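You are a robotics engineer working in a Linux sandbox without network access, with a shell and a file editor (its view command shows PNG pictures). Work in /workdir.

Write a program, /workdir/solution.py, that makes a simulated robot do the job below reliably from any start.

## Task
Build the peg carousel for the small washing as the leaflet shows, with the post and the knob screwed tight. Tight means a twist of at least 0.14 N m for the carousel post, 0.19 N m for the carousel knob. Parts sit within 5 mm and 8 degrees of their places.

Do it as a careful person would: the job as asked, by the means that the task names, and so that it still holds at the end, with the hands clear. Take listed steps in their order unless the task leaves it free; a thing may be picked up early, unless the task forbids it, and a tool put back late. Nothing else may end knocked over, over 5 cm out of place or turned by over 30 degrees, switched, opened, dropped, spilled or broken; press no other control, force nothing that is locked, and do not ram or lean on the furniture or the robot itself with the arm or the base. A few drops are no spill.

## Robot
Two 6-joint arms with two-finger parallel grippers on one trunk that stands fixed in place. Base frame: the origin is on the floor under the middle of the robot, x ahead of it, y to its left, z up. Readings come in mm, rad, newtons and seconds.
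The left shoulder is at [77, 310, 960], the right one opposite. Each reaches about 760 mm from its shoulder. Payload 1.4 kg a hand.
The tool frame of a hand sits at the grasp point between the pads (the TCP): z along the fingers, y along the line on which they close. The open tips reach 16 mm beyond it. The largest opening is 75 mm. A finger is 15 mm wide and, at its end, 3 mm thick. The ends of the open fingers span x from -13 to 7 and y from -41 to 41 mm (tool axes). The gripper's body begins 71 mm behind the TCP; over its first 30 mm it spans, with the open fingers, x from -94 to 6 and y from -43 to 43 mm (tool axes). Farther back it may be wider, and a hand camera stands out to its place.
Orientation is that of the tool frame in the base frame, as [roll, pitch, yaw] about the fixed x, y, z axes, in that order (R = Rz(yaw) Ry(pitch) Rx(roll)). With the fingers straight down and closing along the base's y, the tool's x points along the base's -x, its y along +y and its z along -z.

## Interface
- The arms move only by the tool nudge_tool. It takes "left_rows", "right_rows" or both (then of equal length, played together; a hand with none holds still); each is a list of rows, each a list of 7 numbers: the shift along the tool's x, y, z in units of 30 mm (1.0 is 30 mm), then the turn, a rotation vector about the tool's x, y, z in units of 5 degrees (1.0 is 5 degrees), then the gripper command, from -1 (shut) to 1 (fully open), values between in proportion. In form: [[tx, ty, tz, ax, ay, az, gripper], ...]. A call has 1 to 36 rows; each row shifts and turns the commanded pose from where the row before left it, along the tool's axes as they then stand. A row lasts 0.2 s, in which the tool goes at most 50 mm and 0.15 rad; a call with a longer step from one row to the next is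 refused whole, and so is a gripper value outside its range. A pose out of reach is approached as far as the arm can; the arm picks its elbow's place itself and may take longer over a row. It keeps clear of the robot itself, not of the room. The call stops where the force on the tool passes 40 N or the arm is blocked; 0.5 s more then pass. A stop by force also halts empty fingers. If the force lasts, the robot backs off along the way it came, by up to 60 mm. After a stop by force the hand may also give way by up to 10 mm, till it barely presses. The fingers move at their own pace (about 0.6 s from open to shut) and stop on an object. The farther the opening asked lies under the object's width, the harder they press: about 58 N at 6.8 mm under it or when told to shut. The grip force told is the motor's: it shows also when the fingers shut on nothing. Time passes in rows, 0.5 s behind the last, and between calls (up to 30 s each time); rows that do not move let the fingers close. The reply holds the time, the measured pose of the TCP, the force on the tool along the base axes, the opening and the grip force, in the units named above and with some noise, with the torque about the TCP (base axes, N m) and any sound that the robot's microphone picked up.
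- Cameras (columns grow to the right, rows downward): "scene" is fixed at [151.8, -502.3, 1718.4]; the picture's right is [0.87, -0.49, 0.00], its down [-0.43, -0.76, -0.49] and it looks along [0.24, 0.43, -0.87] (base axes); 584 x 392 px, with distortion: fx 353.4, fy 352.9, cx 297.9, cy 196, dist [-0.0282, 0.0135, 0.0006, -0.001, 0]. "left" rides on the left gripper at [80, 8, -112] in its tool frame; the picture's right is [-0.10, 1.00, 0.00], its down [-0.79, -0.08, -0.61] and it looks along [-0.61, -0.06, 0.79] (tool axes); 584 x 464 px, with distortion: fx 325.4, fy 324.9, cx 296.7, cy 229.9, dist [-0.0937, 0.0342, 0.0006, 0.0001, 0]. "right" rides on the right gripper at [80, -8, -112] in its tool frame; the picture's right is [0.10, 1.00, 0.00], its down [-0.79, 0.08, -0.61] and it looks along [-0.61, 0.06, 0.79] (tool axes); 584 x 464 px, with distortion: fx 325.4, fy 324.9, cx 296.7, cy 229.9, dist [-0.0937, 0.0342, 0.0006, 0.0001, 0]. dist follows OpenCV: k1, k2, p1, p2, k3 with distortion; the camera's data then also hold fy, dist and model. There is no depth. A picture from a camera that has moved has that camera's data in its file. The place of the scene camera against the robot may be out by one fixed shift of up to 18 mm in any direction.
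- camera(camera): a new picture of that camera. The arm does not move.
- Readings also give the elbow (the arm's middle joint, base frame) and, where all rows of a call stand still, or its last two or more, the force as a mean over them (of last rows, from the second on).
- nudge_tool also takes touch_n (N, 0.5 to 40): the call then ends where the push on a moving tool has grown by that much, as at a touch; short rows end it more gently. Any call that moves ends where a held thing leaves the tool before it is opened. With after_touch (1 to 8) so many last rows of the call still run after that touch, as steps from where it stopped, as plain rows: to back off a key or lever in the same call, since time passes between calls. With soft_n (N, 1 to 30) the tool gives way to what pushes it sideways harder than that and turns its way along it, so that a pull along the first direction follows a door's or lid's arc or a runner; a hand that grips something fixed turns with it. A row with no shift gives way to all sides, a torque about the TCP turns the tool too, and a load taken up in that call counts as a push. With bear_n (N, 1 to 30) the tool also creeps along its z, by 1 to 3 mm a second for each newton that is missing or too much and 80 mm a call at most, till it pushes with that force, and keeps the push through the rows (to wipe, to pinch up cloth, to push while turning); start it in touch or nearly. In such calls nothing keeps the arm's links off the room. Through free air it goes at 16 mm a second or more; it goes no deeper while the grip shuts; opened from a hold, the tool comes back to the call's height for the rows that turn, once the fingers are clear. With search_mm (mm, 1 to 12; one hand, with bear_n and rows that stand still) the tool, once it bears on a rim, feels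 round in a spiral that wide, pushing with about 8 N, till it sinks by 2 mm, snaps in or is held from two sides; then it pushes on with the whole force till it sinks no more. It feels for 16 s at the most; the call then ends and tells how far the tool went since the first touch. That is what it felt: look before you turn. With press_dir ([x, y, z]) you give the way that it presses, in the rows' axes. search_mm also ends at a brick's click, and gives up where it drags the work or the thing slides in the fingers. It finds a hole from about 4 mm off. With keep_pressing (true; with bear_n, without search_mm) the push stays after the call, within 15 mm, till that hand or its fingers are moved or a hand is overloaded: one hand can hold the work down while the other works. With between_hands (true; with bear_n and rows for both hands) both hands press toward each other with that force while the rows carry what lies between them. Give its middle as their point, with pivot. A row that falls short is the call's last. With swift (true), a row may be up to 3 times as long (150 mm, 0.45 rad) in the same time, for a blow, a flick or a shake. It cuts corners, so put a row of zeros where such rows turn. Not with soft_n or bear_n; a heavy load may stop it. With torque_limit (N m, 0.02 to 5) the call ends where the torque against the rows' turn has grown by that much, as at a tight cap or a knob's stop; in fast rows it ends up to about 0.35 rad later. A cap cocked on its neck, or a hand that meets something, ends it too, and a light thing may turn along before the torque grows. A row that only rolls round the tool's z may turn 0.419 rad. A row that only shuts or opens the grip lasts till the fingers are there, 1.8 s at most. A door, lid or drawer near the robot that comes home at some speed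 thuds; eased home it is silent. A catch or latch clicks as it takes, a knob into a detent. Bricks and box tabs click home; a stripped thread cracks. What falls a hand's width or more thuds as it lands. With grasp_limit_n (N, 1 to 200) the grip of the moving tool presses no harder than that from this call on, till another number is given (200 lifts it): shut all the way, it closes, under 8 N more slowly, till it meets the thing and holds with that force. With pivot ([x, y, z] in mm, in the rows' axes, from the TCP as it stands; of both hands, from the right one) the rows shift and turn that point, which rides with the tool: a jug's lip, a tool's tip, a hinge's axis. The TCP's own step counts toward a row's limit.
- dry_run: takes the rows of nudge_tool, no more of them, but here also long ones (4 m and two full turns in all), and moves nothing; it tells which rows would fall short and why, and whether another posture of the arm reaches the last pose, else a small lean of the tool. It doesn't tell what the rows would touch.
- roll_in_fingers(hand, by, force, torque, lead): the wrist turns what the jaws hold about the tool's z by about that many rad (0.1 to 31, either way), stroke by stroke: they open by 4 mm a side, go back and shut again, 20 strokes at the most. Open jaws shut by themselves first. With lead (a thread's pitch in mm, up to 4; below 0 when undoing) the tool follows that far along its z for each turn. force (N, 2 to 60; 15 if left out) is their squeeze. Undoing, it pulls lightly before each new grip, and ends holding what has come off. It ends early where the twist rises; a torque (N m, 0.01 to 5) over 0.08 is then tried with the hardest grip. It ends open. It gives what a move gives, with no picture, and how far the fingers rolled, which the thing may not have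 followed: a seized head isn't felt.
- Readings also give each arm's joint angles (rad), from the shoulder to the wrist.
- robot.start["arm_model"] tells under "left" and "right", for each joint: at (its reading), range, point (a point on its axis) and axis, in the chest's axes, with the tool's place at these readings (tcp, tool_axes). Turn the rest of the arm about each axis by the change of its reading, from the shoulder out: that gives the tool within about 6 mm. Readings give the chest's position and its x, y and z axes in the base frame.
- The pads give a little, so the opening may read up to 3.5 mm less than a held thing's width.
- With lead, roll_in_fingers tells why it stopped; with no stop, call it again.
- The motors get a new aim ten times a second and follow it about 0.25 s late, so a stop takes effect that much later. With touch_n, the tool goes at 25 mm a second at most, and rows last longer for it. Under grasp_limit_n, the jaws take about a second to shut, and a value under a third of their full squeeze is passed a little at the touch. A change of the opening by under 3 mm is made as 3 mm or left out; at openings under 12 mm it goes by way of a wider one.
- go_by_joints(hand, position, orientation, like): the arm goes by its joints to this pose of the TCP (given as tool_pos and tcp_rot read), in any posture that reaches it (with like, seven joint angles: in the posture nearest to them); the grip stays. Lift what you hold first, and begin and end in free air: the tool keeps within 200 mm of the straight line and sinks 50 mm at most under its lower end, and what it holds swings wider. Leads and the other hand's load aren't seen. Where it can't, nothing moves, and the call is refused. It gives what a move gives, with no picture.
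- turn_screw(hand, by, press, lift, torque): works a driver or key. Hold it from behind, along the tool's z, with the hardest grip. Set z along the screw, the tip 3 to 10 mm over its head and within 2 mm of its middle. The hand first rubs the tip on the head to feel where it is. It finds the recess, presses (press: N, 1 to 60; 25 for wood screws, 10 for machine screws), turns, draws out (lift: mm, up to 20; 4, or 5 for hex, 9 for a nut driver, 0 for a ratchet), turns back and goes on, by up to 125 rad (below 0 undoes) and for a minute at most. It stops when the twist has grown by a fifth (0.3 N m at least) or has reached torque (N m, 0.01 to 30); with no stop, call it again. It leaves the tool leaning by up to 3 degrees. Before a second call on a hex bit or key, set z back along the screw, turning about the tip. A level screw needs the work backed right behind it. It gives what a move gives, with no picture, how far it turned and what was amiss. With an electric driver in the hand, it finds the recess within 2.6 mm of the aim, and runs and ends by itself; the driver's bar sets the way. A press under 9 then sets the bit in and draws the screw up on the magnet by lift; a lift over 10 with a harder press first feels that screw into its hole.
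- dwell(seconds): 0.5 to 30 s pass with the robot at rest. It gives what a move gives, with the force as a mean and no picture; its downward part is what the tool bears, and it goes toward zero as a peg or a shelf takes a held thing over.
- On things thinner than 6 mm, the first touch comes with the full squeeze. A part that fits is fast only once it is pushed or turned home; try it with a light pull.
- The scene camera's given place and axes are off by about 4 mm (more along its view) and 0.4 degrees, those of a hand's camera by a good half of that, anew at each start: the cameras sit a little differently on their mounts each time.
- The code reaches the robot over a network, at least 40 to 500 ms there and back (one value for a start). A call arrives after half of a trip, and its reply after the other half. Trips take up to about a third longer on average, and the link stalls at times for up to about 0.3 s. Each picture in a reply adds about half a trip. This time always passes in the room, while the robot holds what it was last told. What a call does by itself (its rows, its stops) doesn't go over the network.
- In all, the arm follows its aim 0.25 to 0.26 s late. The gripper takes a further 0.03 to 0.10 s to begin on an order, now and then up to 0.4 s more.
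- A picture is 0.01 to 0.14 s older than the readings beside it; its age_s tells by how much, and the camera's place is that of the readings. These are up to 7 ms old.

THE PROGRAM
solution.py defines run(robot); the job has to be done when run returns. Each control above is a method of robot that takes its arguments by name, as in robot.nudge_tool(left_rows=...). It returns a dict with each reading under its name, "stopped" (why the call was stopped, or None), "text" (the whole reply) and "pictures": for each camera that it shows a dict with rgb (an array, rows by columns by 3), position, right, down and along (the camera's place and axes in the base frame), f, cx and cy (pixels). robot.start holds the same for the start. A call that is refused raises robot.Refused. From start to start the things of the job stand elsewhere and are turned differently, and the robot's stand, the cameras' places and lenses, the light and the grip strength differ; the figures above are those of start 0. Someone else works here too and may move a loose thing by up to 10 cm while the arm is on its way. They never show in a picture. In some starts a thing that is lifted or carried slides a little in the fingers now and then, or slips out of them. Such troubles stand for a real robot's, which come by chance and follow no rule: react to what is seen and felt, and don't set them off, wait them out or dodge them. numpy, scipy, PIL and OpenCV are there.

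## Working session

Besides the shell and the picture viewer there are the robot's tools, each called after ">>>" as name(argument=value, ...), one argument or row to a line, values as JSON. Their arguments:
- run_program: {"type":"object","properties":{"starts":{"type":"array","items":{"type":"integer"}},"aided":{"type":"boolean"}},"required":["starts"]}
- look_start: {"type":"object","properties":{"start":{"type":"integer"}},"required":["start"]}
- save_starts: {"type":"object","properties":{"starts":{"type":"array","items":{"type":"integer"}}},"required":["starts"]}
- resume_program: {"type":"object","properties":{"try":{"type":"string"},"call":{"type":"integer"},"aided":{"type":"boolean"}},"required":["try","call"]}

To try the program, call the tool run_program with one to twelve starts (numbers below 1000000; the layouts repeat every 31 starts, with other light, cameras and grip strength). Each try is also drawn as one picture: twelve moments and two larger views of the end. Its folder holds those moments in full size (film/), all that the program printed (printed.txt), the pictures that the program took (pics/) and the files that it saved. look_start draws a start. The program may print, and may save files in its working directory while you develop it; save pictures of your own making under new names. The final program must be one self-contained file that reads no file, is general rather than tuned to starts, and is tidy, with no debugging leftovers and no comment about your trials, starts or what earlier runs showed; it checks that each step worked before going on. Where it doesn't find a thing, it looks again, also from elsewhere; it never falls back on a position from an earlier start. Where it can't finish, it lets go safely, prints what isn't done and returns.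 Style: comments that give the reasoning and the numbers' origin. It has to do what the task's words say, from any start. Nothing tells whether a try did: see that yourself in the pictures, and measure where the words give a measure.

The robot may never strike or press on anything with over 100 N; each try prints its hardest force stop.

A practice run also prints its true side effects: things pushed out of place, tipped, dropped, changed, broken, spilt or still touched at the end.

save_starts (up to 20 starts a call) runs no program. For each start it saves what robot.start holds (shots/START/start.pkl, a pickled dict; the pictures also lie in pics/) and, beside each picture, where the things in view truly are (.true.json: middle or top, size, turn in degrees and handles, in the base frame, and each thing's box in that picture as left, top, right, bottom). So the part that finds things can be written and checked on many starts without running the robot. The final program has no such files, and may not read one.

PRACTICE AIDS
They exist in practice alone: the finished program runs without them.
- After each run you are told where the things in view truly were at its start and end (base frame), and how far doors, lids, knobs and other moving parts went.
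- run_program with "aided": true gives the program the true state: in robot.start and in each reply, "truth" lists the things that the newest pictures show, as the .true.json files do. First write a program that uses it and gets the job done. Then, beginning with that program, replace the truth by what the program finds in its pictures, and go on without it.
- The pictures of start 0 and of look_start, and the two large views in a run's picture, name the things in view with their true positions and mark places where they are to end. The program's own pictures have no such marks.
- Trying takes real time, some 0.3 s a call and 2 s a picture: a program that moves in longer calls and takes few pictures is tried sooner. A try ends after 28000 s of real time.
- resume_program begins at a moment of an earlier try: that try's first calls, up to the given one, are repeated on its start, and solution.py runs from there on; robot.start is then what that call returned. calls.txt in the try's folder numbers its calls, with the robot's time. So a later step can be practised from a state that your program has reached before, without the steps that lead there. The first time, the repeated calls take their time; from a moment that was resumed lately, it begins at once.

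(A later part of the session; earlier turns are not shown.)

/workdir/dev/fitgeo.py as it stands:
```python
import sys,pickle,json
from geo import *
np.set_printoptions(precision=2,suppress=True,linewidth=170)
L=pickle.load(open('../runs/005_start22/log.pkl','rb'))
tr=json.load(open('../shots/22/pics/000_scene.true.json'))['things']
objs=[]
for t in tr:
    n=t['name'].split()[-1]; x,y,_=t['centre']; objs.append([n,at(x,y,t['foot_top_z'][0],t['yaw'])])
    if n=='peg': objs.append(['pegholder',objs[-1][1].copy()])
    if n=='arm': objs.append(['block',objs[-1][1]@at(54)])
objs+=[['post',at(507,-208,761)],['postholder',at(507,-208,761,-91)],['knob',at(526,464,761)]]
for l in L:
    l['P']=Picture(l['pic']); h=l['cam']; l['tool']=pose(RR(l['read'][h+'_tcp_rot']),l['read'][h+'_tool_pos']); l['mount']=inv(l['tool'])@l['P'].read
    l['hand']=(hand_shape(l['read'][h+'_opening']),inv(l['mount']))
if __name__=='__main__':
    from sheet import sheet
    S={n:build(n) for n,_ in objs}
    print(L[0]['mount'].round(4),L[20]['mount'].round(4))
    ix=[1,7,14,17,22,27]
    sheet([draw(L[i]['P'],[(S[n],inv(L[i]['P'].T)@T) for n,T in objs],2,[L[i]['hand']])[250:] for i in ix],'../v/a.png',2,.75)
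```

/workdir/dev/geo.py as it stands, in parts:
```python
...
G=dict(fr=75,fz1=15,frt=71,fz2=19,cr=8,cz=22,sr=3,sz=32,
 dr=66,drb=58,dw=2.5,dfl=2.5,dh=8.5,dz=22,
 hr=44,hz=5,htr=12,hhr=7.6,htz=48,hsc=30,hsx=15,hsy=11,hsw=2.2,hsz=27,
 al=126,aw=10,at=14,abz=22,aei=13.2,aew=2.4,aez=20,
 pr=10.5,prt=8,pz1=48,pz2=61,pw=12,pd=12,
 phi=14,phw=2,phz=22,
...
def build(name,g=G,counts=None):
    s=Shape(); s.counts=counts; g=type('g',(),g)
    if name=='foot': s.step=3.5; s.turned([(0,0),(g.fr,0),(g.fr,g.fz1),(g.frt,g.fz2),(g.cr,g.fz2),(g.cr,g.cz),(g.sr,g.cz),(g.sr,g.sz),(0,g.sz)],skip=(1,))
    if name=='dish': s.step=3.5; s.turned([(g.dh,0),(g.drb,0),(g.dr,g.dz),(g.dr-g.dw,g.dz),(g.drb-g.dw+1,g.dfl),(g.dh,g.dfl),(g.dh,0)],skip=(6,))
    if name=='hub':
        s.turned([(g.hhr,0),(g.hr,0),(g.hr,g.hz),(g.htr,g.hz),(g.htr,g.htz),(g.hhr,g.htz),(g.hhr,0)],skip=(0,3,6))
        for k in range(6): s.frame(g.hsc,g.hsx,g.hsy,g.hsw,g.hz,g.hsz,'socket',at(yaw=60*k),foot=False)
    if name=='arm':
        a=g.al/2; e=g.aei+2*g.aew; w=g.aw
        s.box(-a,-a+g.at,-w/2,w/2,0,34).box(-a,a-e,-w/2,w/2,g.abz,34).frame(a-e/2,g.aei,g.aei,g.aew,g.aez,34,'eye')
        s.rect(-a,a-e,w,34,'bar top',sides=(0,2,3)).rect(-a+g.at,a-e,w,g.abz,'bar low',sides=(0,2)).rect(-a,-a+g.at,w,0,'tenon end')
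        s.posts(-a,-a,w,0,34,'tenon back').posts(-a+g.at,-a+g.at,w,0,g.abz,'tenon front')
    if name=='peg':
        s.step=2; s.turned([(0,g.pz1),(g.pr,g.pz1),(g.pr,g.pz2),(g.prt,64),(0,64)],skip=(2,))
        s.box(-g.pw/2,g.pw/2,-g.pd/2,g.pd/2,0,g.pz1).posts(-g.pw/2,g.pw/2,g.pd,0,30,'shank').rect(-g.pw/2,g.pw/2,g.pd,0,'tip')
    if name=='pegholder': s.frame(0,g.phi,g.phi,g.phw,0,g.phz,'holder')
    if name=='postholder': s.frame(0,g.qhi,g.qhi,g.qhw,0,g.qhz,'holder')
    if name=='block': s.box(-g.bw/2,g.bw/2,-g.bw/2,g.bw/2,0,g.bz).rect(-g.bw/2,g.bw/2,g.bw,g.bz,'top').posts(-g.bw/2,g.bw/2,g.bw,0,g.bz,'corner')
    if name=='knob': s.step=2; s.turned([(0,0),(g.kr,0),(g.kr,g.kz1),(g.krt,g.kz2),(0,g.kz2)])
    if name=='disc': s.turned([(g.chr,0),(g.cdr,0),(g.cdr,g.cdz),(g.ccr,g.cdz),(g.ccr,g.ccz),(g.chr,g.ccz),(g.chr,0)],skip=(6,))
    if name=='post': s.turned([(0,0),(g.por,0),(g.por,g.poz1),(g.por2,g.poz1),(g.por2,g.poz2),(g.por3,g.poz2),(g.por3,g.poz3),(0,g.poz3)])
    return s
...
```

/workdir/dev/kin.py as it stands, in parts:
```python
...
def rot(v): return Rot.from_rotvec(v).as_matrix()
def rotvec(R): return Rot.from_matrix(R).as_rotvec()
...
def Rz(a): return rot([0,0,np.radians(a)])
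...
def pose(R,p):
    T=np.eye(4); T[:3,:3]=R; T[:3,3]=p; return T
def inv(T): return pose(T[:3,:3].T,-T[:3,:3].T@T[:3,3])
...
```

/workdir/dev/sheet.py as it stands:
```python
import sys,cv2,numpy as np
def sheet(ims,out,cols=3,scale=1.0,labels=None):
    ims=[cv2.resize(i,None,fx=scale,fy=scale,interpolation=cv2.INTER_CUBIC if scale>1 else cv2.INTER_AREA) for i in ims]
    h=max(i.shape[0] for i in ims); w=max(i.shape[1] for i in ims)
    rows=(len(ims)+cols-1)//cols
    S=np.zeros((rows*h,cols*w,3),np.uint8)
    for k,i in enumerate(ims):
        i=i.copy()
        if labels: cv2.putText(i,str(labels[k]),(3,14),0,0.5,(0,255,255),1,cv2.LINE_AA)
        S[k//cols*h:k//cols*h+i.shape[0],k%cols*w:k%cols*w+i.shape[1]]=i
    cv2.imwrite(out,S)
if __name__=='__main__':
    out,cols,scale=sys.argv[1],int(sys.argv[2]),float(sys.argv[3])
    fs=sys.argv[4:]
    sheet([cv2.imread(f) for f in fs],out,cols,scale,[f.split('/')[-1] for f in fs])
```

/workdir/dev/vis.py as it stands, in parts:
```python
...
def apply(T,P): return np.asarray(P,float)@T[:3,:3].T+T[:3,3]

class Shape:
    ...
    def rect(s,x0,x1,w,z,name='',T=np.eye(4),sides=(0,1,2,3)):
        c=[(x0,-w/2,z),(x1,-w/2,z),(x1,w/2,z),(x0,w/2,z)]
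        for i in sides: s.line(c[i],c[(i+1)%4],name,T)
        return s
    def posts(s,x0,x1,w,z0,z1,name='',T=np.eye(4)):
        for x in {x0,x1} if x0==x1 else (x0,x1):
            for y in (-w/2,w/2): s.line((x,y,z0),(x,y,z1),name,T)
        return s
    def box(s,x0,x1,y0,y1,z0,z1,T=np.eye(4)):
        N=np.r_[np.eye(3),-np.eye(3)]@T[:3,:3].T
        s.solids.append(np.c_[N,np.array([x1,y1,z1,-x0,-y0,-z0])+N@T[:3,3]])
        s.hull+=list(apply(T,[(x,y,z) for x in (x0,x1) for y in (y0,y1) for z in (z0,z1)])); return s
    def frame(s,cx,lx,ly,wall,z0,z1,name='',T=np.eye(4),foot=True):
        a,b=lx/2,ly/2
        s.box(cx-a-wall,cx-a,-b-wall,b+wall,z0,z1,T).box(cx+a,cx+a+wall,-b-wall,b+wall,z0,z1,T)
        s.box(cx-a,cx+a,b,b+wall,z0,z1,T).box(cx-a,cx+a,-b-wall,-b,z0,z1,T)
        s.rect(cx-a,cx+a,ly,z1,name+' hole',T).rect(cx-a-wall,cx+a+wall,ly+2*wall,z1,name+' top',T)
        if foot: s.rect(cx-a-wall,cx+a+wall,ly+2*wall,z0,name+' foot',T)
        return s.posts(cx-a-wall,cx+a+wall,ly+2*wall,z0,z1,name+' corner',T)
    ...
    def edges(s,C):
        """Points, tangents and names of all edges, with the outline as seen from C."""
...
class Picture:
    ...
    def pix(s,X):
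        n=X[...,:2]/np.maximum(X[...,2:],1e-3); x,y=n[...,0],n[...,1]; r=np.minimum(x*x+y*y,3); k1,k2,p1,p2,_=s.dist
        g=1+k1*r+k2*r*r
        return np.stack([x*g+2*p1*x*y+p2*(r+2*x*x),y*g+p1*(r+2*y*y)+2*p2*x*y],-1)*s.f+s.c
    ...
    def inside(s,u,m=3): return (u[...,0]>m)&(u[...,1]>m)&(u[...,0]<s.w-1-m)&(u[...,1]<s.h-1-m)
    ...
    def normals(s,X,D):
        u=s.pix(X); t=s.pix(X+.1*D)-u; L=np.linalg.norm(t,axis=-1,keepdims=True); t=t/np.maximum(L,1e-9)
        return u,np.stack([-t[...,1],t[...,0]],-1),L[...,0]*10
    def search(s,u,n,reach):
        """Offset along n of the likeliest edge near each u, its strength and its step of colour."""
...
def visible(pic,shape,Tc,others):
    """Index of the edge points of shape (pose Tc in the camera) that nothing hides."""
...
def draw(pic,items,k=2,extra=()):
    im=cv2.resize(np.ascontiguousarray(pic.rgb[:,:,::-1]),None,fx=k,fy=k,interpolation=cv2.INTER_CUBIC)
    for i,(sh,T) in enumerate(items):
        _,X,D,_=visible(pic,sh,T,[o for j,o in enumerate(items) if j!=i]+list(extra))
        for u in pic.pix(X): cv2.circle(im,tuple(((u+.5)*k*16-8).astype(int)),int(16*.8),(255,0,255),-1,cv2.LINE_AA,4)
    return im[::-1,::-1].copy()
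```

View /workdir/v/a.png

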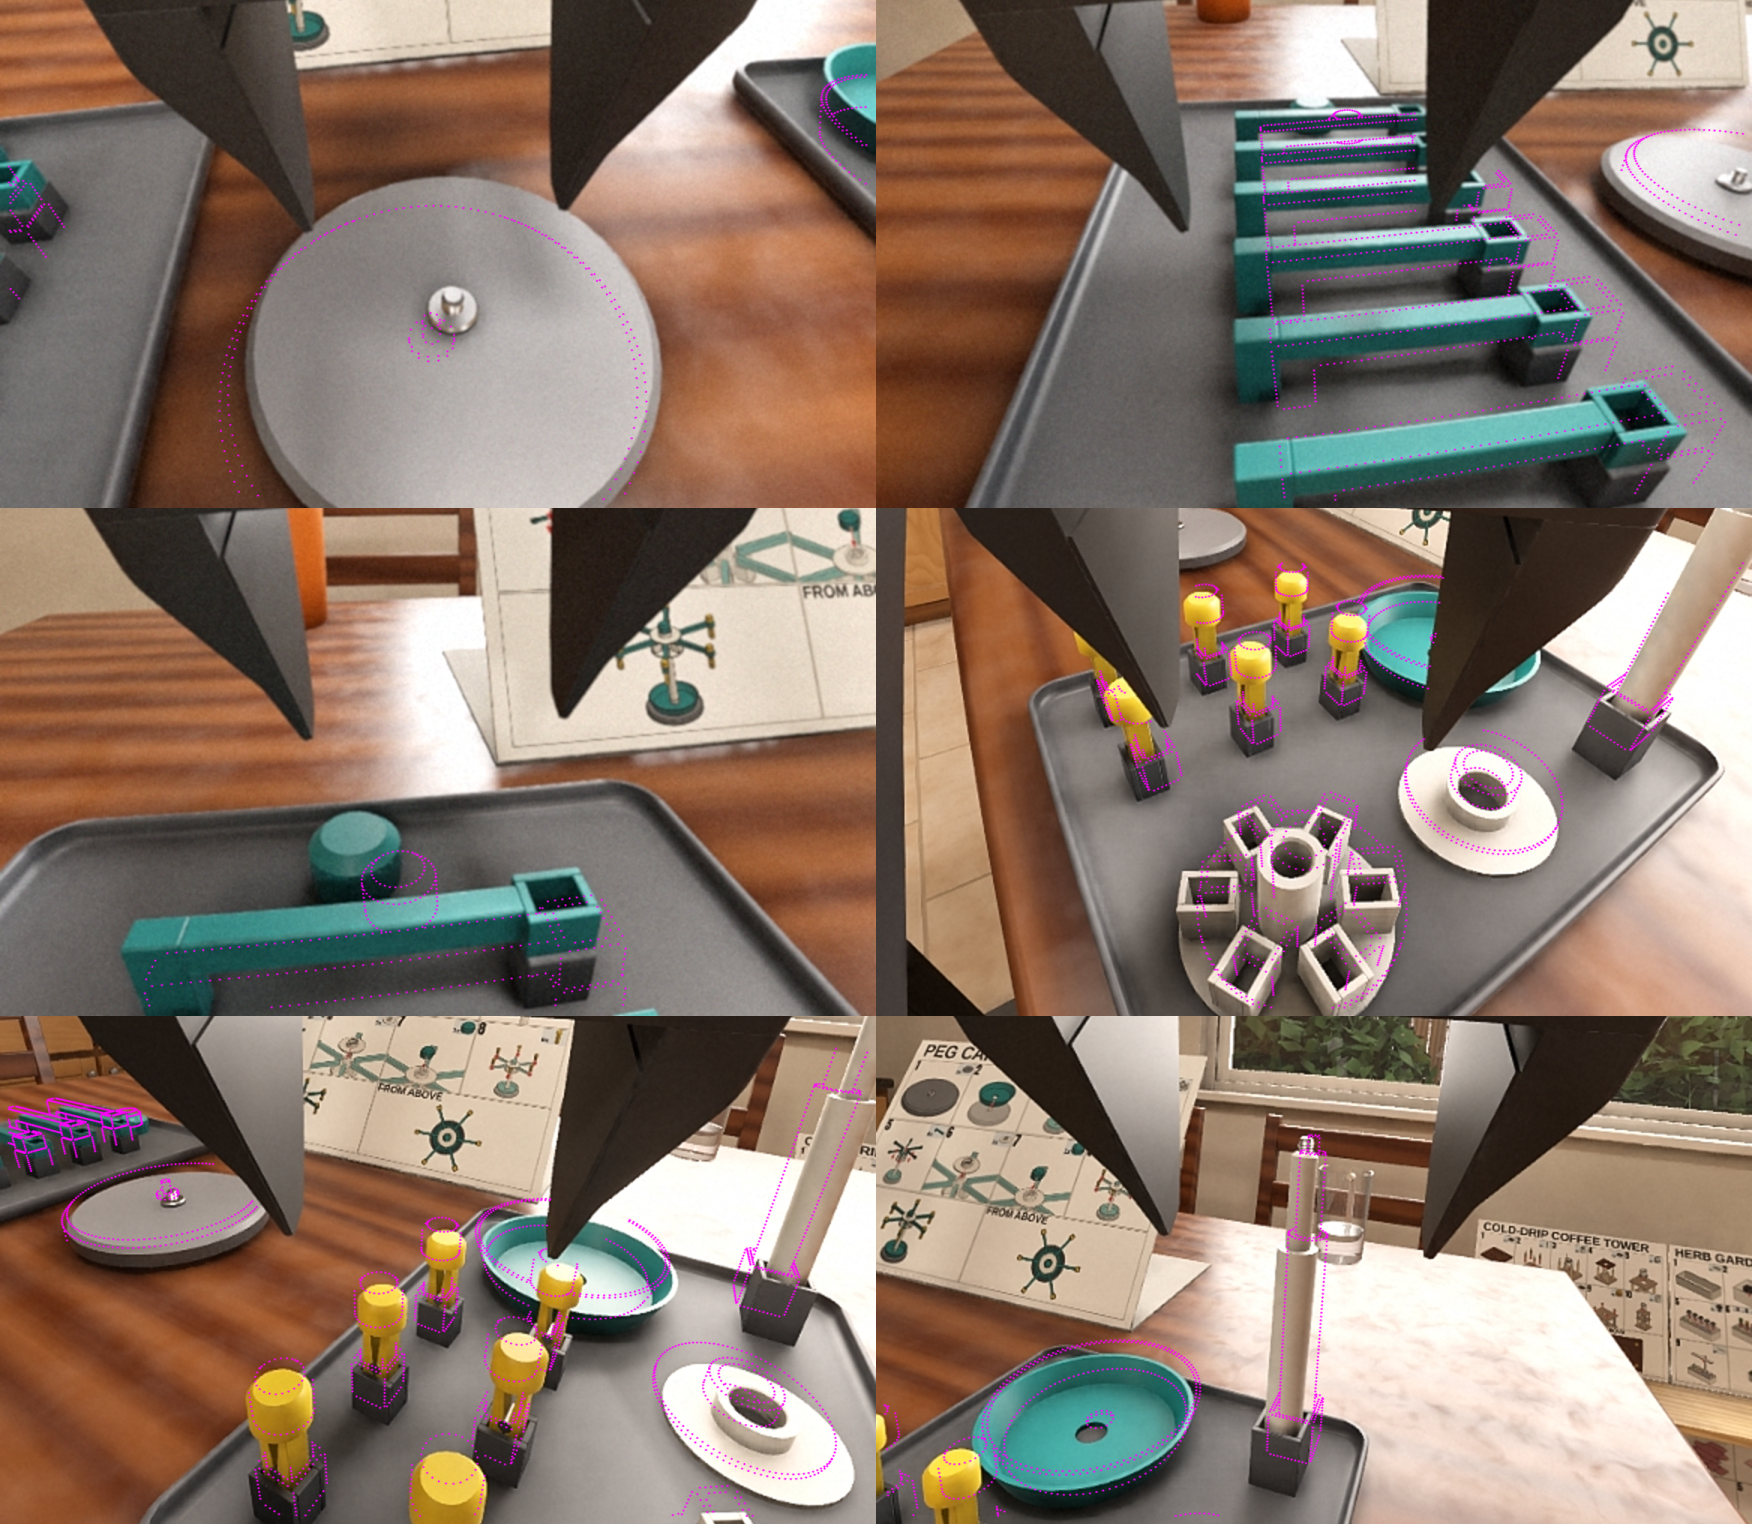

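```bash
cd /workdir/dev; cat >> vis.py <<'E'

def step(T,d,about=None):
    """T shifted by d[:3] and turned by d[3:] about a point, both in the outer frame."""
    c=T[:3,3] if about is None else about; R=rot(d[3:])
    return pose(R@T[:3,:3],R@(T[:3,3]-c)+c+d[:3])
def slope(pic,X,n):
    """Pixels that an edge moves along n for each mm that its point X moves in the camera's frame."""
    return np.stack([(pic.pix(X+e*.05)-pic.pix(X-e*.05))*n for e in np.eye(3)],-1).sum(1)*10
def oriented(pic,blur=1.2,bins=12,pad=64):
    im=cv2.GaussianBlur(pic.img,(0,0),blur); gx=cv2.Sobel(im,-1,1,0)/8; gy=cv2.Sobel(im,-1,0,1)/8
    xx,yy,xy=(gx*gx).sum(2),(gy*gy).sum(2),(gx*gy).sum(2); g=np.sqrt(xx+yy)+1e-6; a=.5*np.arctan2(2*xy,xx-yy)
    m=g/(g+6)
    return np.stack([np.pad(m*np.cos(a-np.pi*k/bins)**8,pad) for k in range(bins)]).astype(np.float32)
def shift_score(M,u,n,reach,pad=64):
    b=np.round(np.arctan2(n[:,1],n[:,0])/np.pi*len(M)).astype(int)%len(M); v=np.round(u).astype(int)+pad
    S=np.zeros((2*reach+1,2*reach+1),np.float32)
    for k,(x,y) in zip(b,v): S+=M[k,y-reach:y+reach+1,x-reach:x+reach+1]
    return S/max(len(u),1)
E
cat > bundle.py <<'E'
import sys,pickle
from fitgeo import *
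from sheet import sheet
def gather(l,S,T=None):
    P=l['P']; Ci=inv(P.T if T is None else T); items=[(S[n],Ci@T) for n,T in objs]; out=[]
    for j,(sh,Tc) in enumerate(items):
        if np.linalg.norm(Tc[:3,3])>520: continue
        k,X,D,I=visible(P,sh,Tc,[l['hand']]+items[:j]+items[j+1:])
        if len(k): out.append((j,k,X,D,I))
    return out
def camfit(l,S,reaches):
    P=l['P']
    for reach in reaches:
        g=gather(l,S); X=np.concatenate([o[2] for o in g]); D=np.concatenate([o[3] for o in g])
        u,n,Ln=P.normals(X,D); off,st,_=P.search(u,n,reach); J=slope(P,X,n); J=np.c_[J,np.cross(X,J)]
        w0=np.clip(st/20,0,1)*np.minimum(Ln*2.5/3,1); d=np.zeros(6)
        for it in range(4):
            r=off-J@d; w=w0/(1+(r/(reach/3))**2); H=J.T@(J*w[:,None])+np.diag([.1]*3+[3000]*3); d=np.linalg.solve(H,J.T@(w*off))
        P.T=P.T@inv(pose(rot(d[3:]),d[:3]))
    return np.sum(w0*np.exp(-r*r))/len(w0)
def coarse(l,S):
    P=l['P']; M=oriented(P,1.5); g=gather(l,S); X=np.concatenate([o[2] for o in g]); D=np.concatenate([o[3] for o in g]); k=max(1,len(X)//500); X=X[::k]; D=D[::k]; c=[]
    for roll in (-4,-2,0,2,4):
        for dz in (-8,0,8):
            A=pose(Rz(roll),[0,0,dz]); u,n,_=P.normals(apply(A,X),D@A[:3,:3].T); m=P.inside(u,-20); Sc=shift_score(M,u[m],n[m],40)
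            y,x=np.unravel_index(Sc.argmax(),Sc.shape); c.append((Sc.max(),pose(rot([-(y-40)/325,(x-40)/325,0]),[0,0,0])@A))
    c.sort(key=lambda a:-a[0]); T0=P.T.copy(); best=[]
    for sc,A in c[:3]:
        P.T=T0@inv(A); best.append((camfit(l,S,(8,6,4,4,3,2,2)),P.T))
    q,P.T=max(best,key=lambda a:a[0]); return q
if __name__=='__main__':
    S={n:build(n) for n,_ in objs}
    for i,l in enumerate(L[:31]):
        q=coarse(l,S); E=l['P'].T@inv(l['mount']); print(i,l['tag'],round(q,2),E[:3,3]-l['tool'][:3,3],np.degrees(rotvec(E[:3,:3]@l['tool'][:3,:3].T)))
    pickle.dump(([l['P'].T for l in L],objs,G),open('b0.pkl','wb'))
E
time python3 bundle.py
```

```text
0 foot 0.48 [-1.42  6.61  0.26] [-0.59  3.92 -1.33]
1 foot 0.59 [-3.13  8.17 -5.31] [ 0.16  4.21 -1.66]
2 foot 0.57 [-2.69  0.46 -0.74] [-0.62  3.99 -1.09]
3 foot 0.49 [ 1.18 10.26 -4.29] [0.86 4.02 2.72]
4 foot 0.43 [ -1.87   7.13 -11.44] [0.9  4.42 2.97]
5 arms 0.55 [ 1.19 -5.37  2.06] [-2.61  2.84 -0.68]
6 arms 0.51 [-0.46 -3.79 -0.41] [-2.29  3.61 -0.82]
7 arms 0.51 [ 4.7  -9.17 -5.17] [-3.34  1.98 -0.95]
8 arms 0.46 [  1.84 -12.08   0.84] [-3.94  1.64 -0.5 ]
9 arms 0.62 [  1.31 -12.48  -4.7 ] [-4.69  2.33 -1.04]
10 arms 0.51 [-0.77 -9.57 -4.78] [-2.77  3.82 -0.65]
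11 arms 0.51 [ 7.43 -7.96 -1.96] [-3.08  1.22 -0.47]
12 knob 0.32 [ -3.38  -0.83 -10.28] [-7.96  5.79 -2.59]
13 knob 0.51 [-1.76 -5.5  -8.23] [-3.51  6.92 -1.  ]
14 knob 0.48 [-2.01 -0.76 -5.48] [-5.88  6.68 -4.66]
15 tray 0.45 [ 0.62  0.81 -3.67] [ 0.68 -2.69  1.43]
16 hub 0.52 [ 3.79  1.24 -2.77] [ 0.15 -1.94  1.55]
17 hub 0.45 [5.37 4.26 0.33] [-0.2  -2.19  1.21]
18 hub 0.5 [ 0.75 -0.29  0.03] [ 0.27 -1.97  1.4 ]
19 hub 0.43 [2.88 2.03 3.12] [-0.34 -1.95  1.02]
20 pegs 0.49 [ 2.68  1.47 -3.92] [ 0.5  -2.36  1.56]
21 pegs 0.46 [ 3.46  5.67 -3.06] [ 0.44 -2.17  1.12]
22 pegs 0.47 [2.34 3.17 1.19] [ 0.07 -1.95  1.22]
23 disc 0.44 [ 5.05  4.6  -1.99] [ 0.68 -2.06  1.19]
24 disc 0.44 [5.57 2.73 1.25] [-0.41 -2.28  1.42]
25 dish 0.48 [ 3.67  1.62 -1.26] [ 0.04 -2.39  1.35]
26 dish 0.51 [3.78 2.48 1.01] [-0.29 -2.34  1.39]
27 post 0.42 [-3.51 -5.12  4.43] [ 0.06 -2.5  -0.41]
28 post 0.57 [ 1.97 -7.04  6.29] [ 0.18 -4.71  5.94]
29 post 0.72 [ 6.04 -4.57 -2.14] [-0.87 -3.53 -1.08]
30 grip1 0.44 [ 1.14  3.05 -4.71] [ 0.6  -2.28  1.62]
real	0m24.362s
user	0m23.843s
sys	0m0.614s
```

```bash
cd /workdir/dev; cat > bundle2.py <<'E'
from bundle import *
import fitgeo
Ts,ob,G0=pickle.load(open(sys.argv[1],'rb'))
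for k in G0: G[k]=G0[k]
exec(sys.argv[3] if len(sys.argv)>3 else '')
T0=[o[1].copy() for o in objs]
for o,b in zip(objs,ob): o[1]=b[1]
for l,T in zip(L,Ts): l['P'].T=T
use=[i for i in range(31) if i not in (28,29)]
fixed={'fr','sz','dr','dz','hr','htz','al','cdr','ccz'} if 0 else {'fr','al'}
keys=[k for k in G if k not in fixed]; nk=len(keys); no=len(objs); N=nk+3*no+6*len(use)+1
names={n for n,_ in objs}
for reach in (4,4,3,3,2,2,2,1.5,1.5):
    S={n:build(n) for n in names}; dS={}
    for a,k in enumerate(keys):
        g=dict(G); g[k]+=.01
        for n in names:
            s=build(n,g,S[n].made); C=np.array([200,100,200.])
            if np.nanmax(np.abs(s.edges(C)[0]-S[n].edges(C)[0]))>1e-6: dS.setdefault(n,[]).append((a,s))
    H=np.zeros((N,N)); b=np.zeros(N); res=[]
    for c,i in enumerate(use):
        l=L[i]; P=l['P']; Ci=inv(P.T)
        for j,k,X,D,I in gather(l,S):
            nme,T=objs[j]; Tc=Ci@T; u,n,Ln=P.normals(X,D); off,st,dV=P.search(u,n,reach); J=slope(P,X,n); Jl=J@Tc[:3,:3]
            C=inv(Tc)[:3,3]; P0=S[nme].edges(C)[0][k]
            cols=[a for a,_ in dS[nme]]; A=[((s.edges(C)[0][k]-P0)*Jl).sum(1)/.01 for _,s in dS[nme]]
            cols+=[nk+3*j,nk+3*j+1,nk+3*j+2]; A+=[Jl[:,0],Jl[:,1],np.cross(P0,Jl)[:,2]]
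            cols+=list(range(nk+3*no+6*c,nk+3*no+6*c+6))+[N-1]; A=np.nan_to_num(np.c_[np.array(A).T,J,np.cross(X,J),-np.sign(dV.sum(1))])
            off=off-A[:,-1]*G.get('bias',0) if 0 else off
            w=np.clip(st/20,0,1)*np.minimum(Ln*2.5/3,1)/(1+(off/(reach/3))**2)*np.clip(Ln/1.5,0,1)**2
            H[np.ix_(cols,cols)]+=A.T@(A*w[:,None]); b[cols]+=A.T@(w*off); res.append(np.c_[off,w])
    H[np.arange(nk),np.arange(nk)]+=1.; H[-1,-1]+=1
    for j,(n,T) in enumerate(objs):
        e=inv(T)@T0[j]; w=np.array([30,30,1e4]) if n in('foot','dish','hub','disc','arm','peg') else np.array([.01,.01,10]); ix=np.arange(3)+nk+3*j
        H[ix,ix]+=w; b[ix]+=w*[e[0,3],e[1,3],rotvec(e[:3,:3])[2]]
    ix=np.arange(nk+3*no,N-1); H[ix,ix]+=np.tile([.05]*3+[1000]*3,len(use))
    d=np.linalg.solve(H,b); sd=np.sqrt(np.diag(np.linalg.inv(H)))
    for a,k in enumerate(keys): G[k]+=d[a]
    for j,o in enumerate(objs): x=d[nk+3*j:nk+3*j+3]; o[1]=o[1]@at(x[0],x[1],0,np.degrees(x[2]))
    for c,i in enumerate(use): x=d[nk+3*no+6*c:][:6]; L[i]['P'].T=L[i]['P'].T@inv(pose(rot(x[3:]),x[:3]))
    r=np.concatenate(res); print(reach,np.sqrt((r[:,0]**2*r[:,1]).sum()/r[:,1].sum()).round(3),r[:,1].sum().round(),'bias',d[-1].round(3))
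print(' '.join('%s=%.2f(%.2f)'%(k,G[k],sd[a]) for a,k in enumerate(keys)))
hub=[T for n,T in objs if n=='hub'][0]; arm=[T for n,T in objs if n=='arm'][5]
print([(n,(inv(hub if n!='knob' else arm)@T)[:2,3]) for n,T in objs if n in('post','postholder','knob','disc','dish','pegholder')])
pickle.dump(([l['P'].T for l in L],objs,G),open(sys.argv[2],'wb'))
S={n:build(n) for n in names}
def C(i,x,y,w):
    im=draw(L[i]['P'],[(S[n],inv(L[i]['P'].T)@T) for n,T in objs],4,[L[i]['hand']]); x=min(max(x-w//2,0),584-w); y=min(max(y-w//2,0),464-w)
    return cv2.resize(im[4*y:4*(y+w),4*x:4*(x+w)],(400,400),interpolation=cv2.INTER_AREA)
sheet([C(4,302,325,60),C(4,400,400,130),C(19,282,395,150),C(19,92,380,120),C(14,237,360,90),C(14,370,405,100),C(27,280,250,130),C(24,276,385,150),C(23,440,330,130),C(7,260,360,100),C(26,230,340,160),C(27,270,400,110)],'../v/a.png',4)
E
time python3 bundle2.py b0.pkl b1.pkl
```

```text
4 0.792 13278.0 bias 0.109
4 0.686 14258.0 bias 0.094
3 0.528 13600.0 bias 0.074
3 0.492 13982.0 bias 0.066
2 0.373 12905.0 bias 0.049
2 0.352 13189.0 bias 0.045
2 0.345 13255.0 bias 0.042
1.5 0.295 12280.0 bias 0.039
1.5 0.291 12332.0 bias 0.04
fz1=15.98(0.13) frt=71.01(0.04) fz2=20.21(0.13) cr=8.41(0.08) cz=23.70(0.23) sr=3.18(0.11) sz=32.10(0.24) dr=65.99(0.07) drb=55.98(0.10) dw=3.10(0.06) dfl=3.72(0.16) dh=10.05(0.10) dz=21.79(0.11) hr=43.93(0.05) hz=3.81(0.17) htr=12.06(0.04) hhr=7.45(0.07) htz=47.57(0.13) hsc=29.66(0.04) hsx=13.37(0.08) hsy=11.10(0.06) hsw=2.67(0.04) hsz=25.70(0.10) aw=9.71(0.03) at=14.40(0.11) abz=22.67(0.05) aei=11.60(0.07) aew=2.97(0.04) aez=20.25(0.30) pr=10.51(0.03) prt=8.03(0.03) pz1=49.92(0.08) pz2=61.01(0.27) pw=12.65(0.19) pd=9.99(0.16) phi=12.11(0.11) phw=2.71(0.06) phz=23.56(0.08) kr=13.78(0.10) krt=11.63(0.15) kz1=15.51(0.29) kz2=19.27(0.25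) cdr=41.01(0.05) cdz=2.80(0.10) ccr=17.96(0.05) chr=12.65(0.06) ccz=13.45(0.12) por=10.71(0.07) poz1=148.35(0.25) por2=6.55(0.15) poz2=192.97(0.92) por3=2.91(0.65) poz3=202.34(0.60) qhi=23.08(0.25) qhw=2.35(0.14) qhz=32.35(0.32) bw=19.92(0.10) bz=21.15(0.15)
[('dish', array([-107.91,  196.89])), ('pegholder', array([-161.46,  -25.25])), ('pegholder', array([-99.43, -25.18])), ('pegholder', array([-161.43,   36.82])), ('pegholder', array([-99.44,  36.92])), ('pegholder', array([-161.43,   98.73])), ('pegholder', array([-99.53,  98.94])), ('disc', array([ -0.06, 114.96])), ('post', array([ 18.64, 219.69])), ('postholder', array([ 18.97, 221.99])), ('knob', array([ 0.49, 50.27]))]
real	0m14.097s
user	0m15.043s
sys	0m0.219s
```

View /workdir/v/a.png

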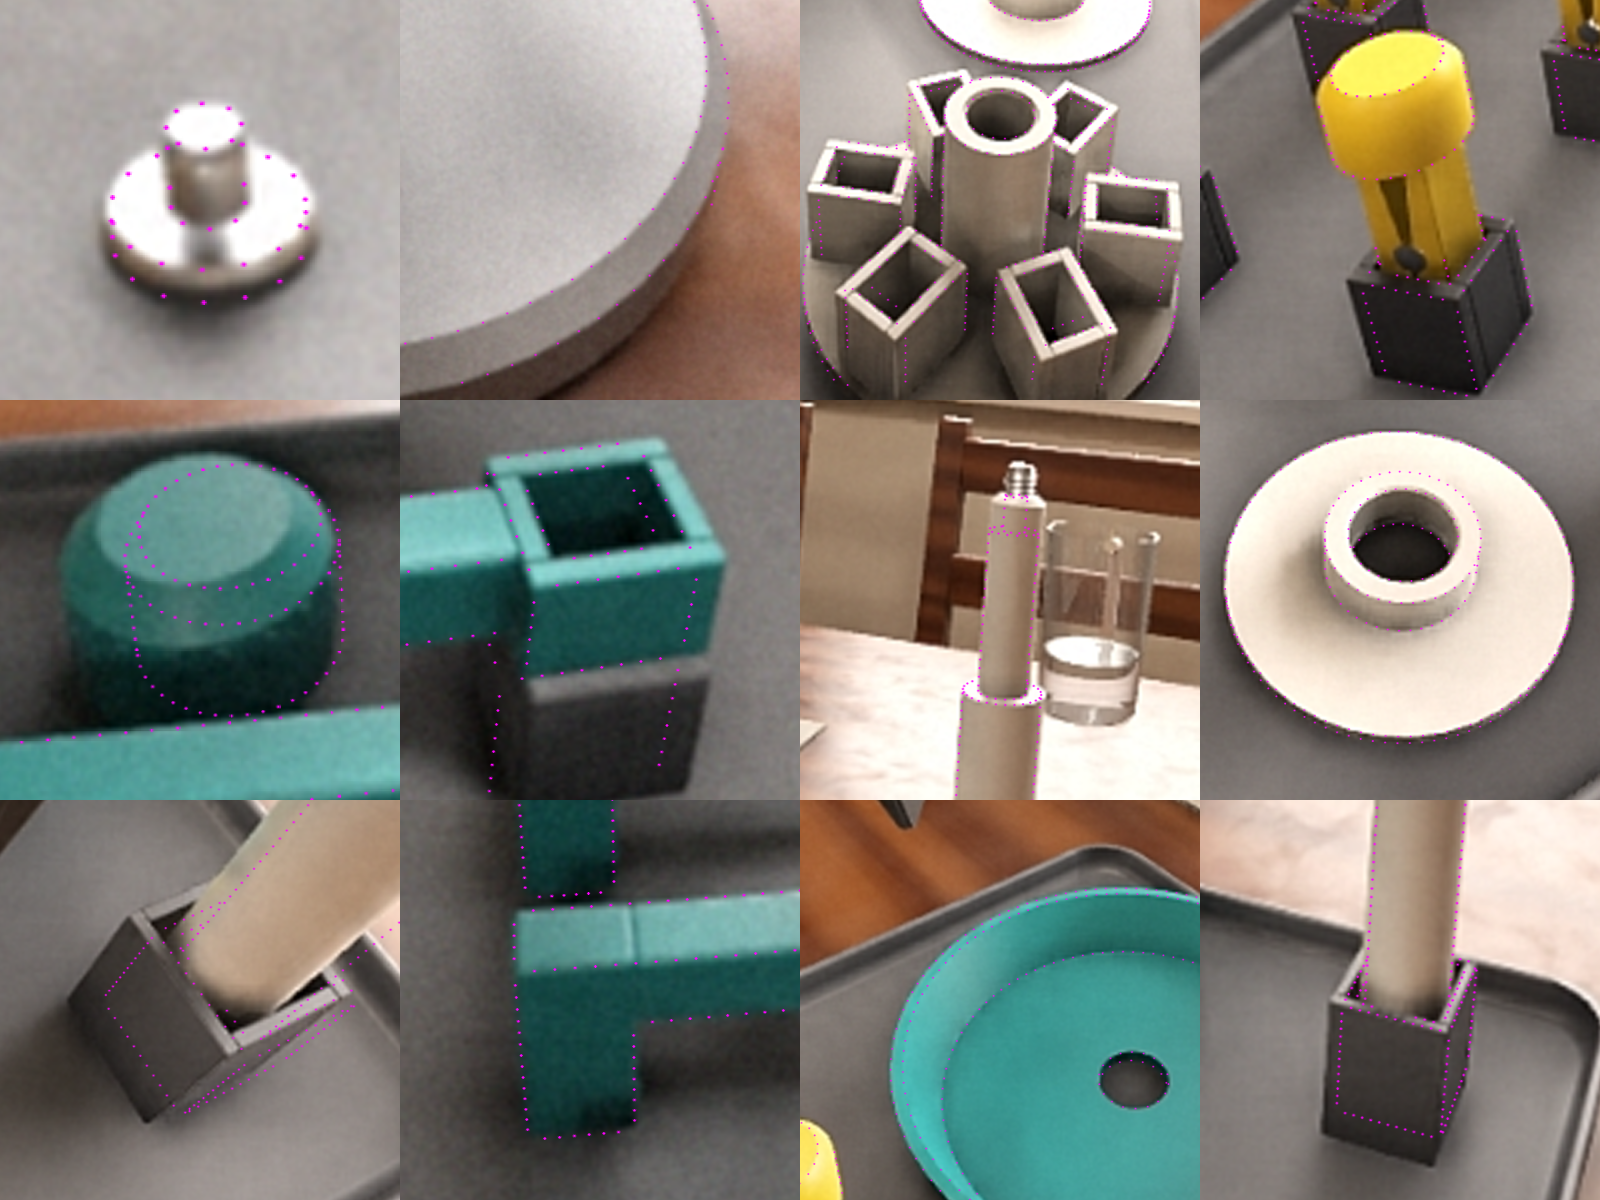

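```bash
cd /workdir/dev; python3 - <<'E'
import re
s=open('geo.py').read()
s=s.replace("aei=13.2,","aei=13.2,aex=15,phx=15.5,bx=22,ksz=0,").replace("e=g.aei+2*g.aew","e=g.aex+2*g.aew").replace("frame(a-e/2,g.aei,g.aei","frame(a-e/2,g.aex,g.aei").replace("s.frame(0,g.phi,g.phi","s.frame(0,g.phx,g.phi")
s=s.replace("s.box(-g.bw/2,g.bw/2,-g.bw/2,g.bw/2,0,g.bz).rect(-g.bw/2,g.bw/2,g.bw,g.bz,'top').posts(-g.bw/2,g.bw/2,g.bw,0,g.bz,'corner')","s.box(-g.bx/2,g.bx/2,-g.bw/2,g.bw/2,0,g.bz).rect(-g.bx/2,g.bx/2,g.bw,g.bz,'top').posts(-g.bx/2,g.bx/2,g.bw,0,g.bz,'corner')")
open('geo.py','w').write(s)
s=open('bundle2.py').read()
s=s.replace("exec(sys.argv[3] if len(sys.argv)>3 else '')\n","").replace("use=[","exec(sys.argv[3] if len(sys.argv)>3 else '')\nuse=[")
s=s.replace("for reach in (4,4,3,3,2,2,2,1.5,1.5):","""S={n:build(n) for n in names}
if len(sys.argv)>4:
    for i in use: L[i]['P'].T=L[i]['P'].read.copy(); coarse(L[i],S)
for reach in (4,4,4,3,3,2,2,2,1.5,1.5):""").replace("    r=np.concatenate(res); print(","    r=np.concatenate(res)\nprint(")
s=s.replace("im=draw(L[i]['P'],[(S[n],inv(L[i]['P'].T)@T) for n,T in objs],4,[L[i]['hand']]);","k=max(1,round(400/w)); im=draw(L[i]['P'],[(S[n],inv(L[i]['P'].T)@T) for n,T in objs],k,[L[i]['hand']]);").replace("im[4*y:4*(y+w),4*x:4*(x+w)]","im[k*y:k*(y+w),k*x:k*(x+w)]")
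open('bundle2.py','w').write(s)
s=open('vis.py').read()
s=s.replace("int(16*.8)","int(16*.9)").replace("(255,0,255),-1","(0,0,255),-1")
open('vis.py','w').write(s)
E
python3 bundle2.py b1.pkl b2.pkl "
G.update(kr=17,krt=13,kz1=17,kz2=21,poz2=204,poz3=214,por2=7,qhi=24.5,qhw=2.5,qhz=34,hsx=15.4,hsc=30,aei=11.6,pw=14,pd=10,ccz=11,cz=24,cr=9,aez=22,bz=22)
for o in objs:
    if o[0]=='block': o[1]=o[1]@at(-1.5)
    if o[0]=='knob': o[1]=o[1]@at(-3,0)
    if o[0]=='postholder': o[1]=o[1]@at(-2,-2)
" re
```

```text
1.5 0.266 13826.0 bias 0.051
fz1=15.86(0.12) frt=71.01(0.04) fz2=20.07(0.13) cr=8.40(0.08) cz=23.53(0.23) sr=3.17(0.11) sz=31.91(0.24) dr=65.93(0.07) drb=55.91(0.09) dw=3.07(0.06) dfl=3.82(0.15) dh=10.07(0.10) dz=21.88(0.10) hr=43.92(0.05) hz=3.84(0.17) htr=12.05(0.04) hhr=7.45(0.07) htz=47.60(0.13) hsc=31.00(0.03) hsx=16.06(0.06) hsy=11.12(0.06) hsw=2.65(0.03) hsz=25.74(0.09) aw=9.69(0.03) at=14.37(0.11) abz=22.67(0.05) aei=11.59(0.06) aex=14.59(0.07) phx=15.17(0.11) bx=20.06(0.18) ksz=0.00(1.00) aew=2.94(0.04) aez=20.47(0.18) pr=10.50(0.03) prt=8.03(0.03) pz1=49.94(0.08) pz2=61.01(0.27) pw=12.82(0.18) pd=9.83(0.15) phi=11.78(0.11) phw=2.69(0.05) phz=23.65(0.08) kr=17.05(0.07) krt=12.10(0.11) kz1=16.67(0.23) kz2=21.32(0.23) cdr=41.00(0.05) cdz=2.89(0.10) ccr=17.95(0.05) chr=12.66(0.06) ccz=13.54(0.12) por=11.02(0.03) poz1=150.03(0.17) por2=6.96(0.13) poz2=203.52(0.45) por3=2.54(0.41) poz3=214.86(0.52) qhi=24.11(0.17) qhw=2.56(0.09) qhz=39.81(0.15) bw=19.56(0.15) bz=20.64(0.15)
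[('dish', array([-107.92,  196.84])), ('pegholder', array([-162.94,  -25.26])), ('pegholder', array([-100.9,  -25.2])), ('pegholder', array([-162.89,   36.78])), ('pegholder', array([-100.92,   36.81])), ('pegholder', array([-162.86,   98.7 ])), ('pegholder', array([-100.94,   98.8 ])), ('disc', array([ -0.02, 114.95])), ('post', array([ 16.92, 214.53])), ('postholder', array([ 17.06, 214.89])), ('knob', array([-1.61, 49.43]))]
```

View /workdir/v/a.png

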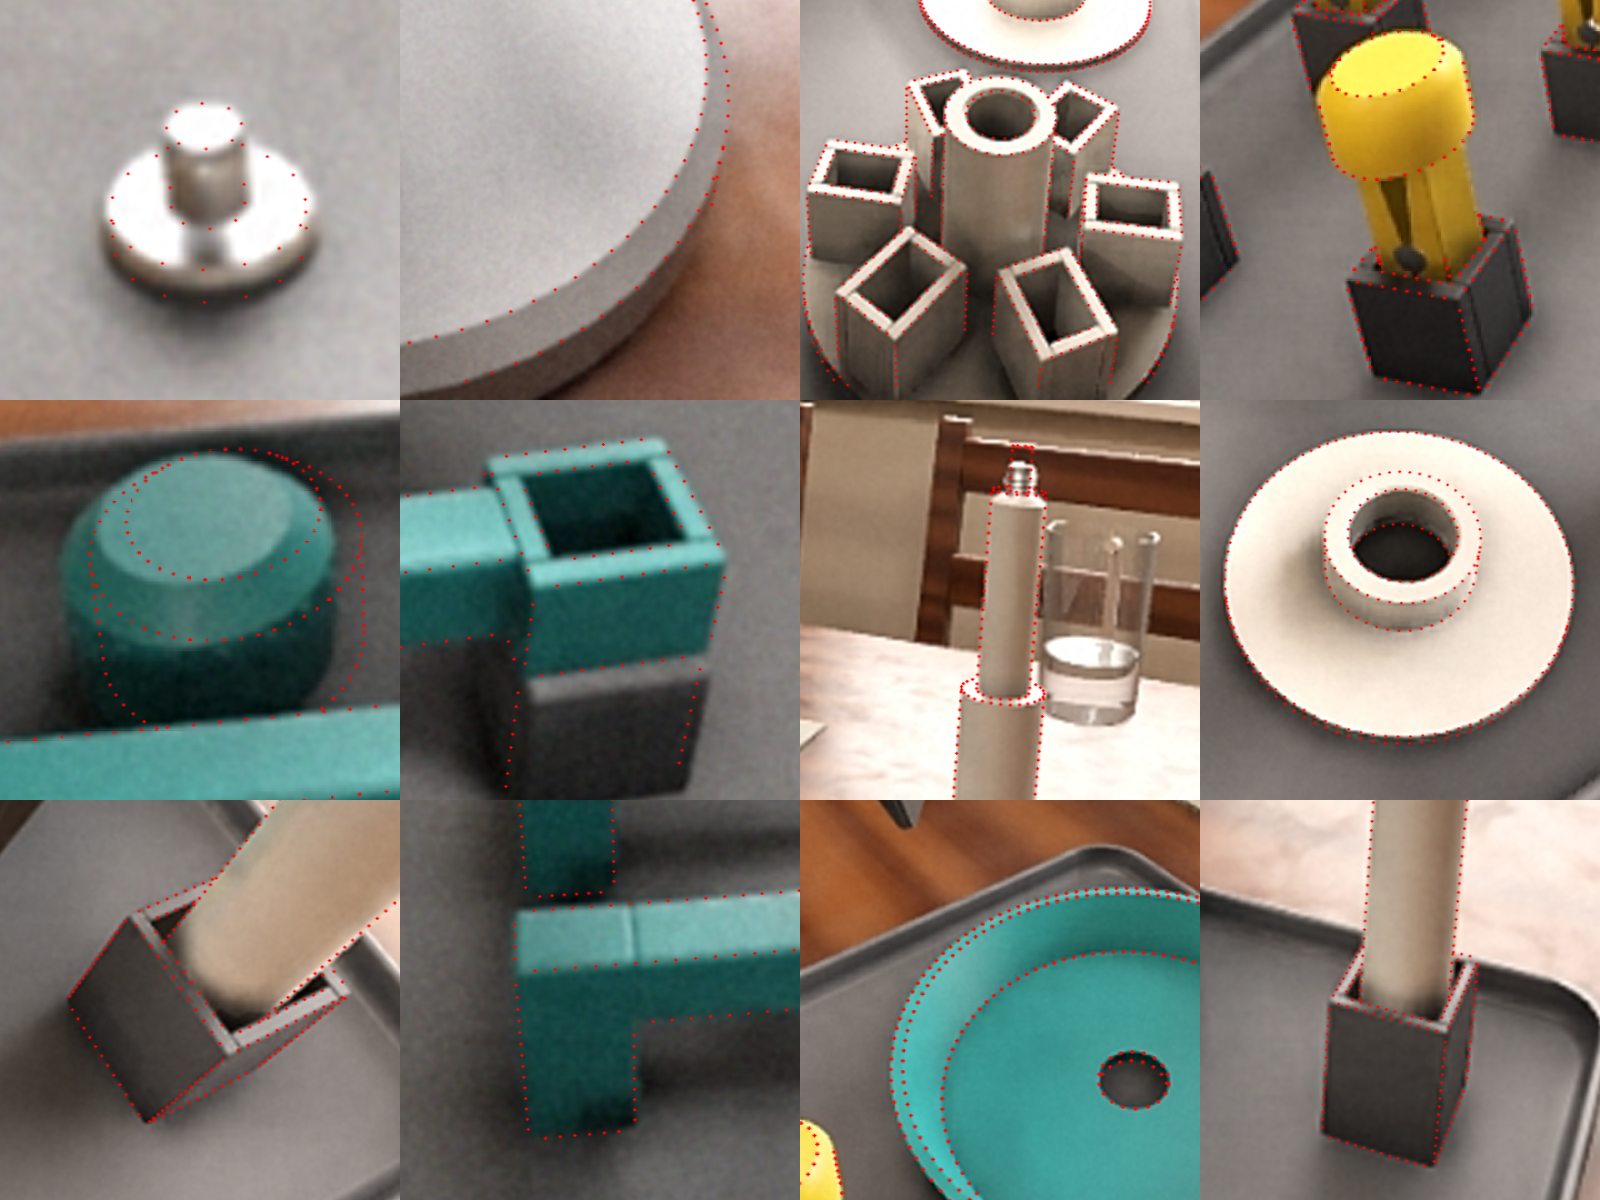

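```bash
cd /workdir/dev; cat > errfit.py <<'E'
from fitgeo import *
Ts,_,_=pickle.load(open('b2.pkl','rb'))
def jac(h,q):
    T,P,A=fk(h,q,True); return T,np.r_[np.cross(A,T[:3,3]-P).T,A.T],P,A
def grav(h,q):
    T,J,P,A=jac(h,q)
    m=[(1.2,(P[1]+P[2])/2,2),(1.0,(P[2]+P[3])/2,3),(.45,(P[3]+P[4])/2,4),(.35,P[4],5),(.7,apply(T,[-35,0,-85]),6)]
    return np.array([sum(k*np.cross(c-P[j],[0,0,-9.81e-3])@A[j] for k,c,n in m if n>j) for j in range(6)])
for h,ix in (('left',[1,2,4,5,6,7,8,9,10,11,13]),('right',list(range(15,28))+[30])):
  for model in ('off','off+mount','off+mount+sag','off+mount+sag+play'):
    A=[];y=[]
    for i in ix:
        l=L[i]; q=ik(h,l['tool'])[0]; T,J,_,_=jac(h,q); E=Ts[i]@inv(l['mount']); R=T[:3,:3]
        e=np.r_[E[:3,3]-T[:3,3],rotvec(E[:3,:3]@R.T)]; g=grav(h,q); c=l['P'].read[:3,3]
        lag=np.tanh((ik(h,l['cmd'][h])[0]-q)/.003)
        M=np.c_[np.r_[R,0*R],np.r_[np.cross(R.T,T[:3,3]-c).T,R]]
        cols=[J*.03]
        if 'mount' in model: cols.append(M*np.array([2,2,2,.004,.004,.004])); cols.append(np.r_[np.eye(3),0*R]*1)
        if 'sag' in model: cols.append((J*g)[:,1:]*np.array([.003,.003,.01,.01,.01]))
        if 'play' in model: cols.append(J*np.tanh(g/.1)*.005); cols.append(J*lag*.003)
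        W=np.array([1,1,1,200,200,200])/.3; A.append(np.hstack(cols)*W[:,None]); y.append(e*W)
    A=np.vstack(A);y=np.concatenate(y); x=np.linalg.solve(A.T@A+np.eye(A.shape[1]),A.T@y); r=((y-A@x).reshape(-1,6)/W)*[1,1,1,57.3,57.3,57.3]
    print(h,model,'rms',np.sqrt((r**2).mean(0)),'off deg',x[:6]*.03*57.3,'rest',x[6:])
  print(r)
E
python3 errfit.py
```

```text
left off rms [3.43 5.73 2.43 0.35 0.44 1.31] off deg [-0.08  2.84 -3.45  4.64  1.26 -0.63] rest []
left off+mount rms [0.46 0.94 0.73 0.31 0.38 1.26] off deg [ 0.21  0.23  0.01  3.7   1.42 -0.85] rest [ 0.74  0.99 -2.19 -1.59  0.94 -0.15 16.43  2.05 -4.  ]
left off+mount+sag rms [0.46 0.9  0.69 0.3  0.26 1.27] off deg [ 0.14 -0.45 -0.8   4.    1.37 -0.75] rest [ 0.86  0.99 -0.55 -1.37  0.64 -0.11 16.32  2.39 -3.01  0.28  0.84  1.34  0.16  0.01]
left off+mount+sag+play rms [0.75 1.11 0.64 0.29 0.27 1.17] off deg [ 0.08 -0.41 -0.77  4.    1.41 -0.84] rest [ 0.62  0.84 -0.88 -1.35  0.5  -0.09 16.35  2.31 -3.38  0.25  0.97  0.39  0.53  0.01  0.   -0.04 -0.07  0.14  0.18  0.05 -2.11 -0.52 -0.42 -0.87 -0.28  1.35]
[[ 0.64  2.49 -0.84  0.06 -0.21 -0.56]
 [-0.59  0.46 -0.89  0.42 -0.3  -0.78]
 [ 0.02 -1.01 -0.77  0.17 -0.07  3.64]
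 [ 0.79 -1.38  1.33 -0.29 -0.   -0.1 ]
 [-0.24  0.04  0.16 -0.    0.14 -0.7 ]
 [ 0.7  -0.61 -0.29 -0.32 -0.17 -0.22]
 [-1.13  0.59  0.43 -0.15 -0.44 -0.16]
 [ 1.7  -1.43  0.11 -0.61 -0.47 -0.38]
 [ 0.1   0.81  0.32  0.03 -0.2   0.05]
 [-0.19  0.74 -0.26 -0.21 -0.05  0.03]
 [-0.32 -0.49  0.39 -0.27  0.37 -0.49]]
right off rms [1.29 1.56 1.9  0.22 0.18 0.15] off deg [ 0.43 -0.66  1.17 -2.43  0.64  1.12] rest []
right off+mount rms [0.48 0.7  0.7  0.23 0.11 0.14] off deg [ 0.26  0.04  0.1  -2.06  0.69  1.29] rest [-1.06 -1.32  0.45 -0.58 -0.5   0.18 -6.75  0.51 -0.56]
right off+mount+sag rms [0.3  0.55 0.66 0.19 0.1  0.15] off deg [ 0.23 -1.02  1.28 -1.79  0.56  1.31] rest [-0.76 -1.25  1.61  0.   -0.67  0.16 -5.26  1.24 -0.56  0.43 -1.31  1.51  0.63 -0.  ]
right off+mount+sag+play rms [0.33 0.45 0.63 0.15 0.09 0.15] off deg [ 0.25 -1.05  1.04 -1.73  0.51  1.31] rest [-0.83 -1.27  1.66  0.1  -0.74  0.19 -5.34  1.13 -0.71  0.46 -1.09  0.96  0.03 -0.01  0.   -0.1   0.1   0.38 -0.19 -0.03  0.02 -0.26 -0.22 -0.28  0.81 -0.23]
[[-0.55  0.12 -0.18  0.11 -0.11 -0.11]
 [ 0.14  0.25  0.26  0.08  0.09 -0.01]
 [-0.02  0.07  0.29 -0.1  -0.   -0.1 ]
 [ 0.   -0.64 -0.    0.12 -0.04 -0.14]
 [-0.45  0.46  0.29  0.05  0.06  0.13]
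 [ 0.48 -0.48 -0.39 -0.07 -0.06 -0.08]
 [ 0.54  0.02 -1.41 -0.32 -0.06 -0.23]
 [ 0.2  -0.36 -0.84 -0.33 -0.09  0.02]
 [-0.47  0.45  0.9  -0.03  0.04 -0.08]
 [ 0.29  0.01  0.89  0.05 -0.13  0.08]
 [-0.28 -0.95  0.45  0.19 -0.2  -0.09]
 [-0.05  0.14 -0.16 -0.03 -0.07  0.24]
 [-0.08  0.26  0.5   0.15  0.01  0.35]
 [-0.23  0.75 -0.65 -0.05 -0.03  0.04]]
```

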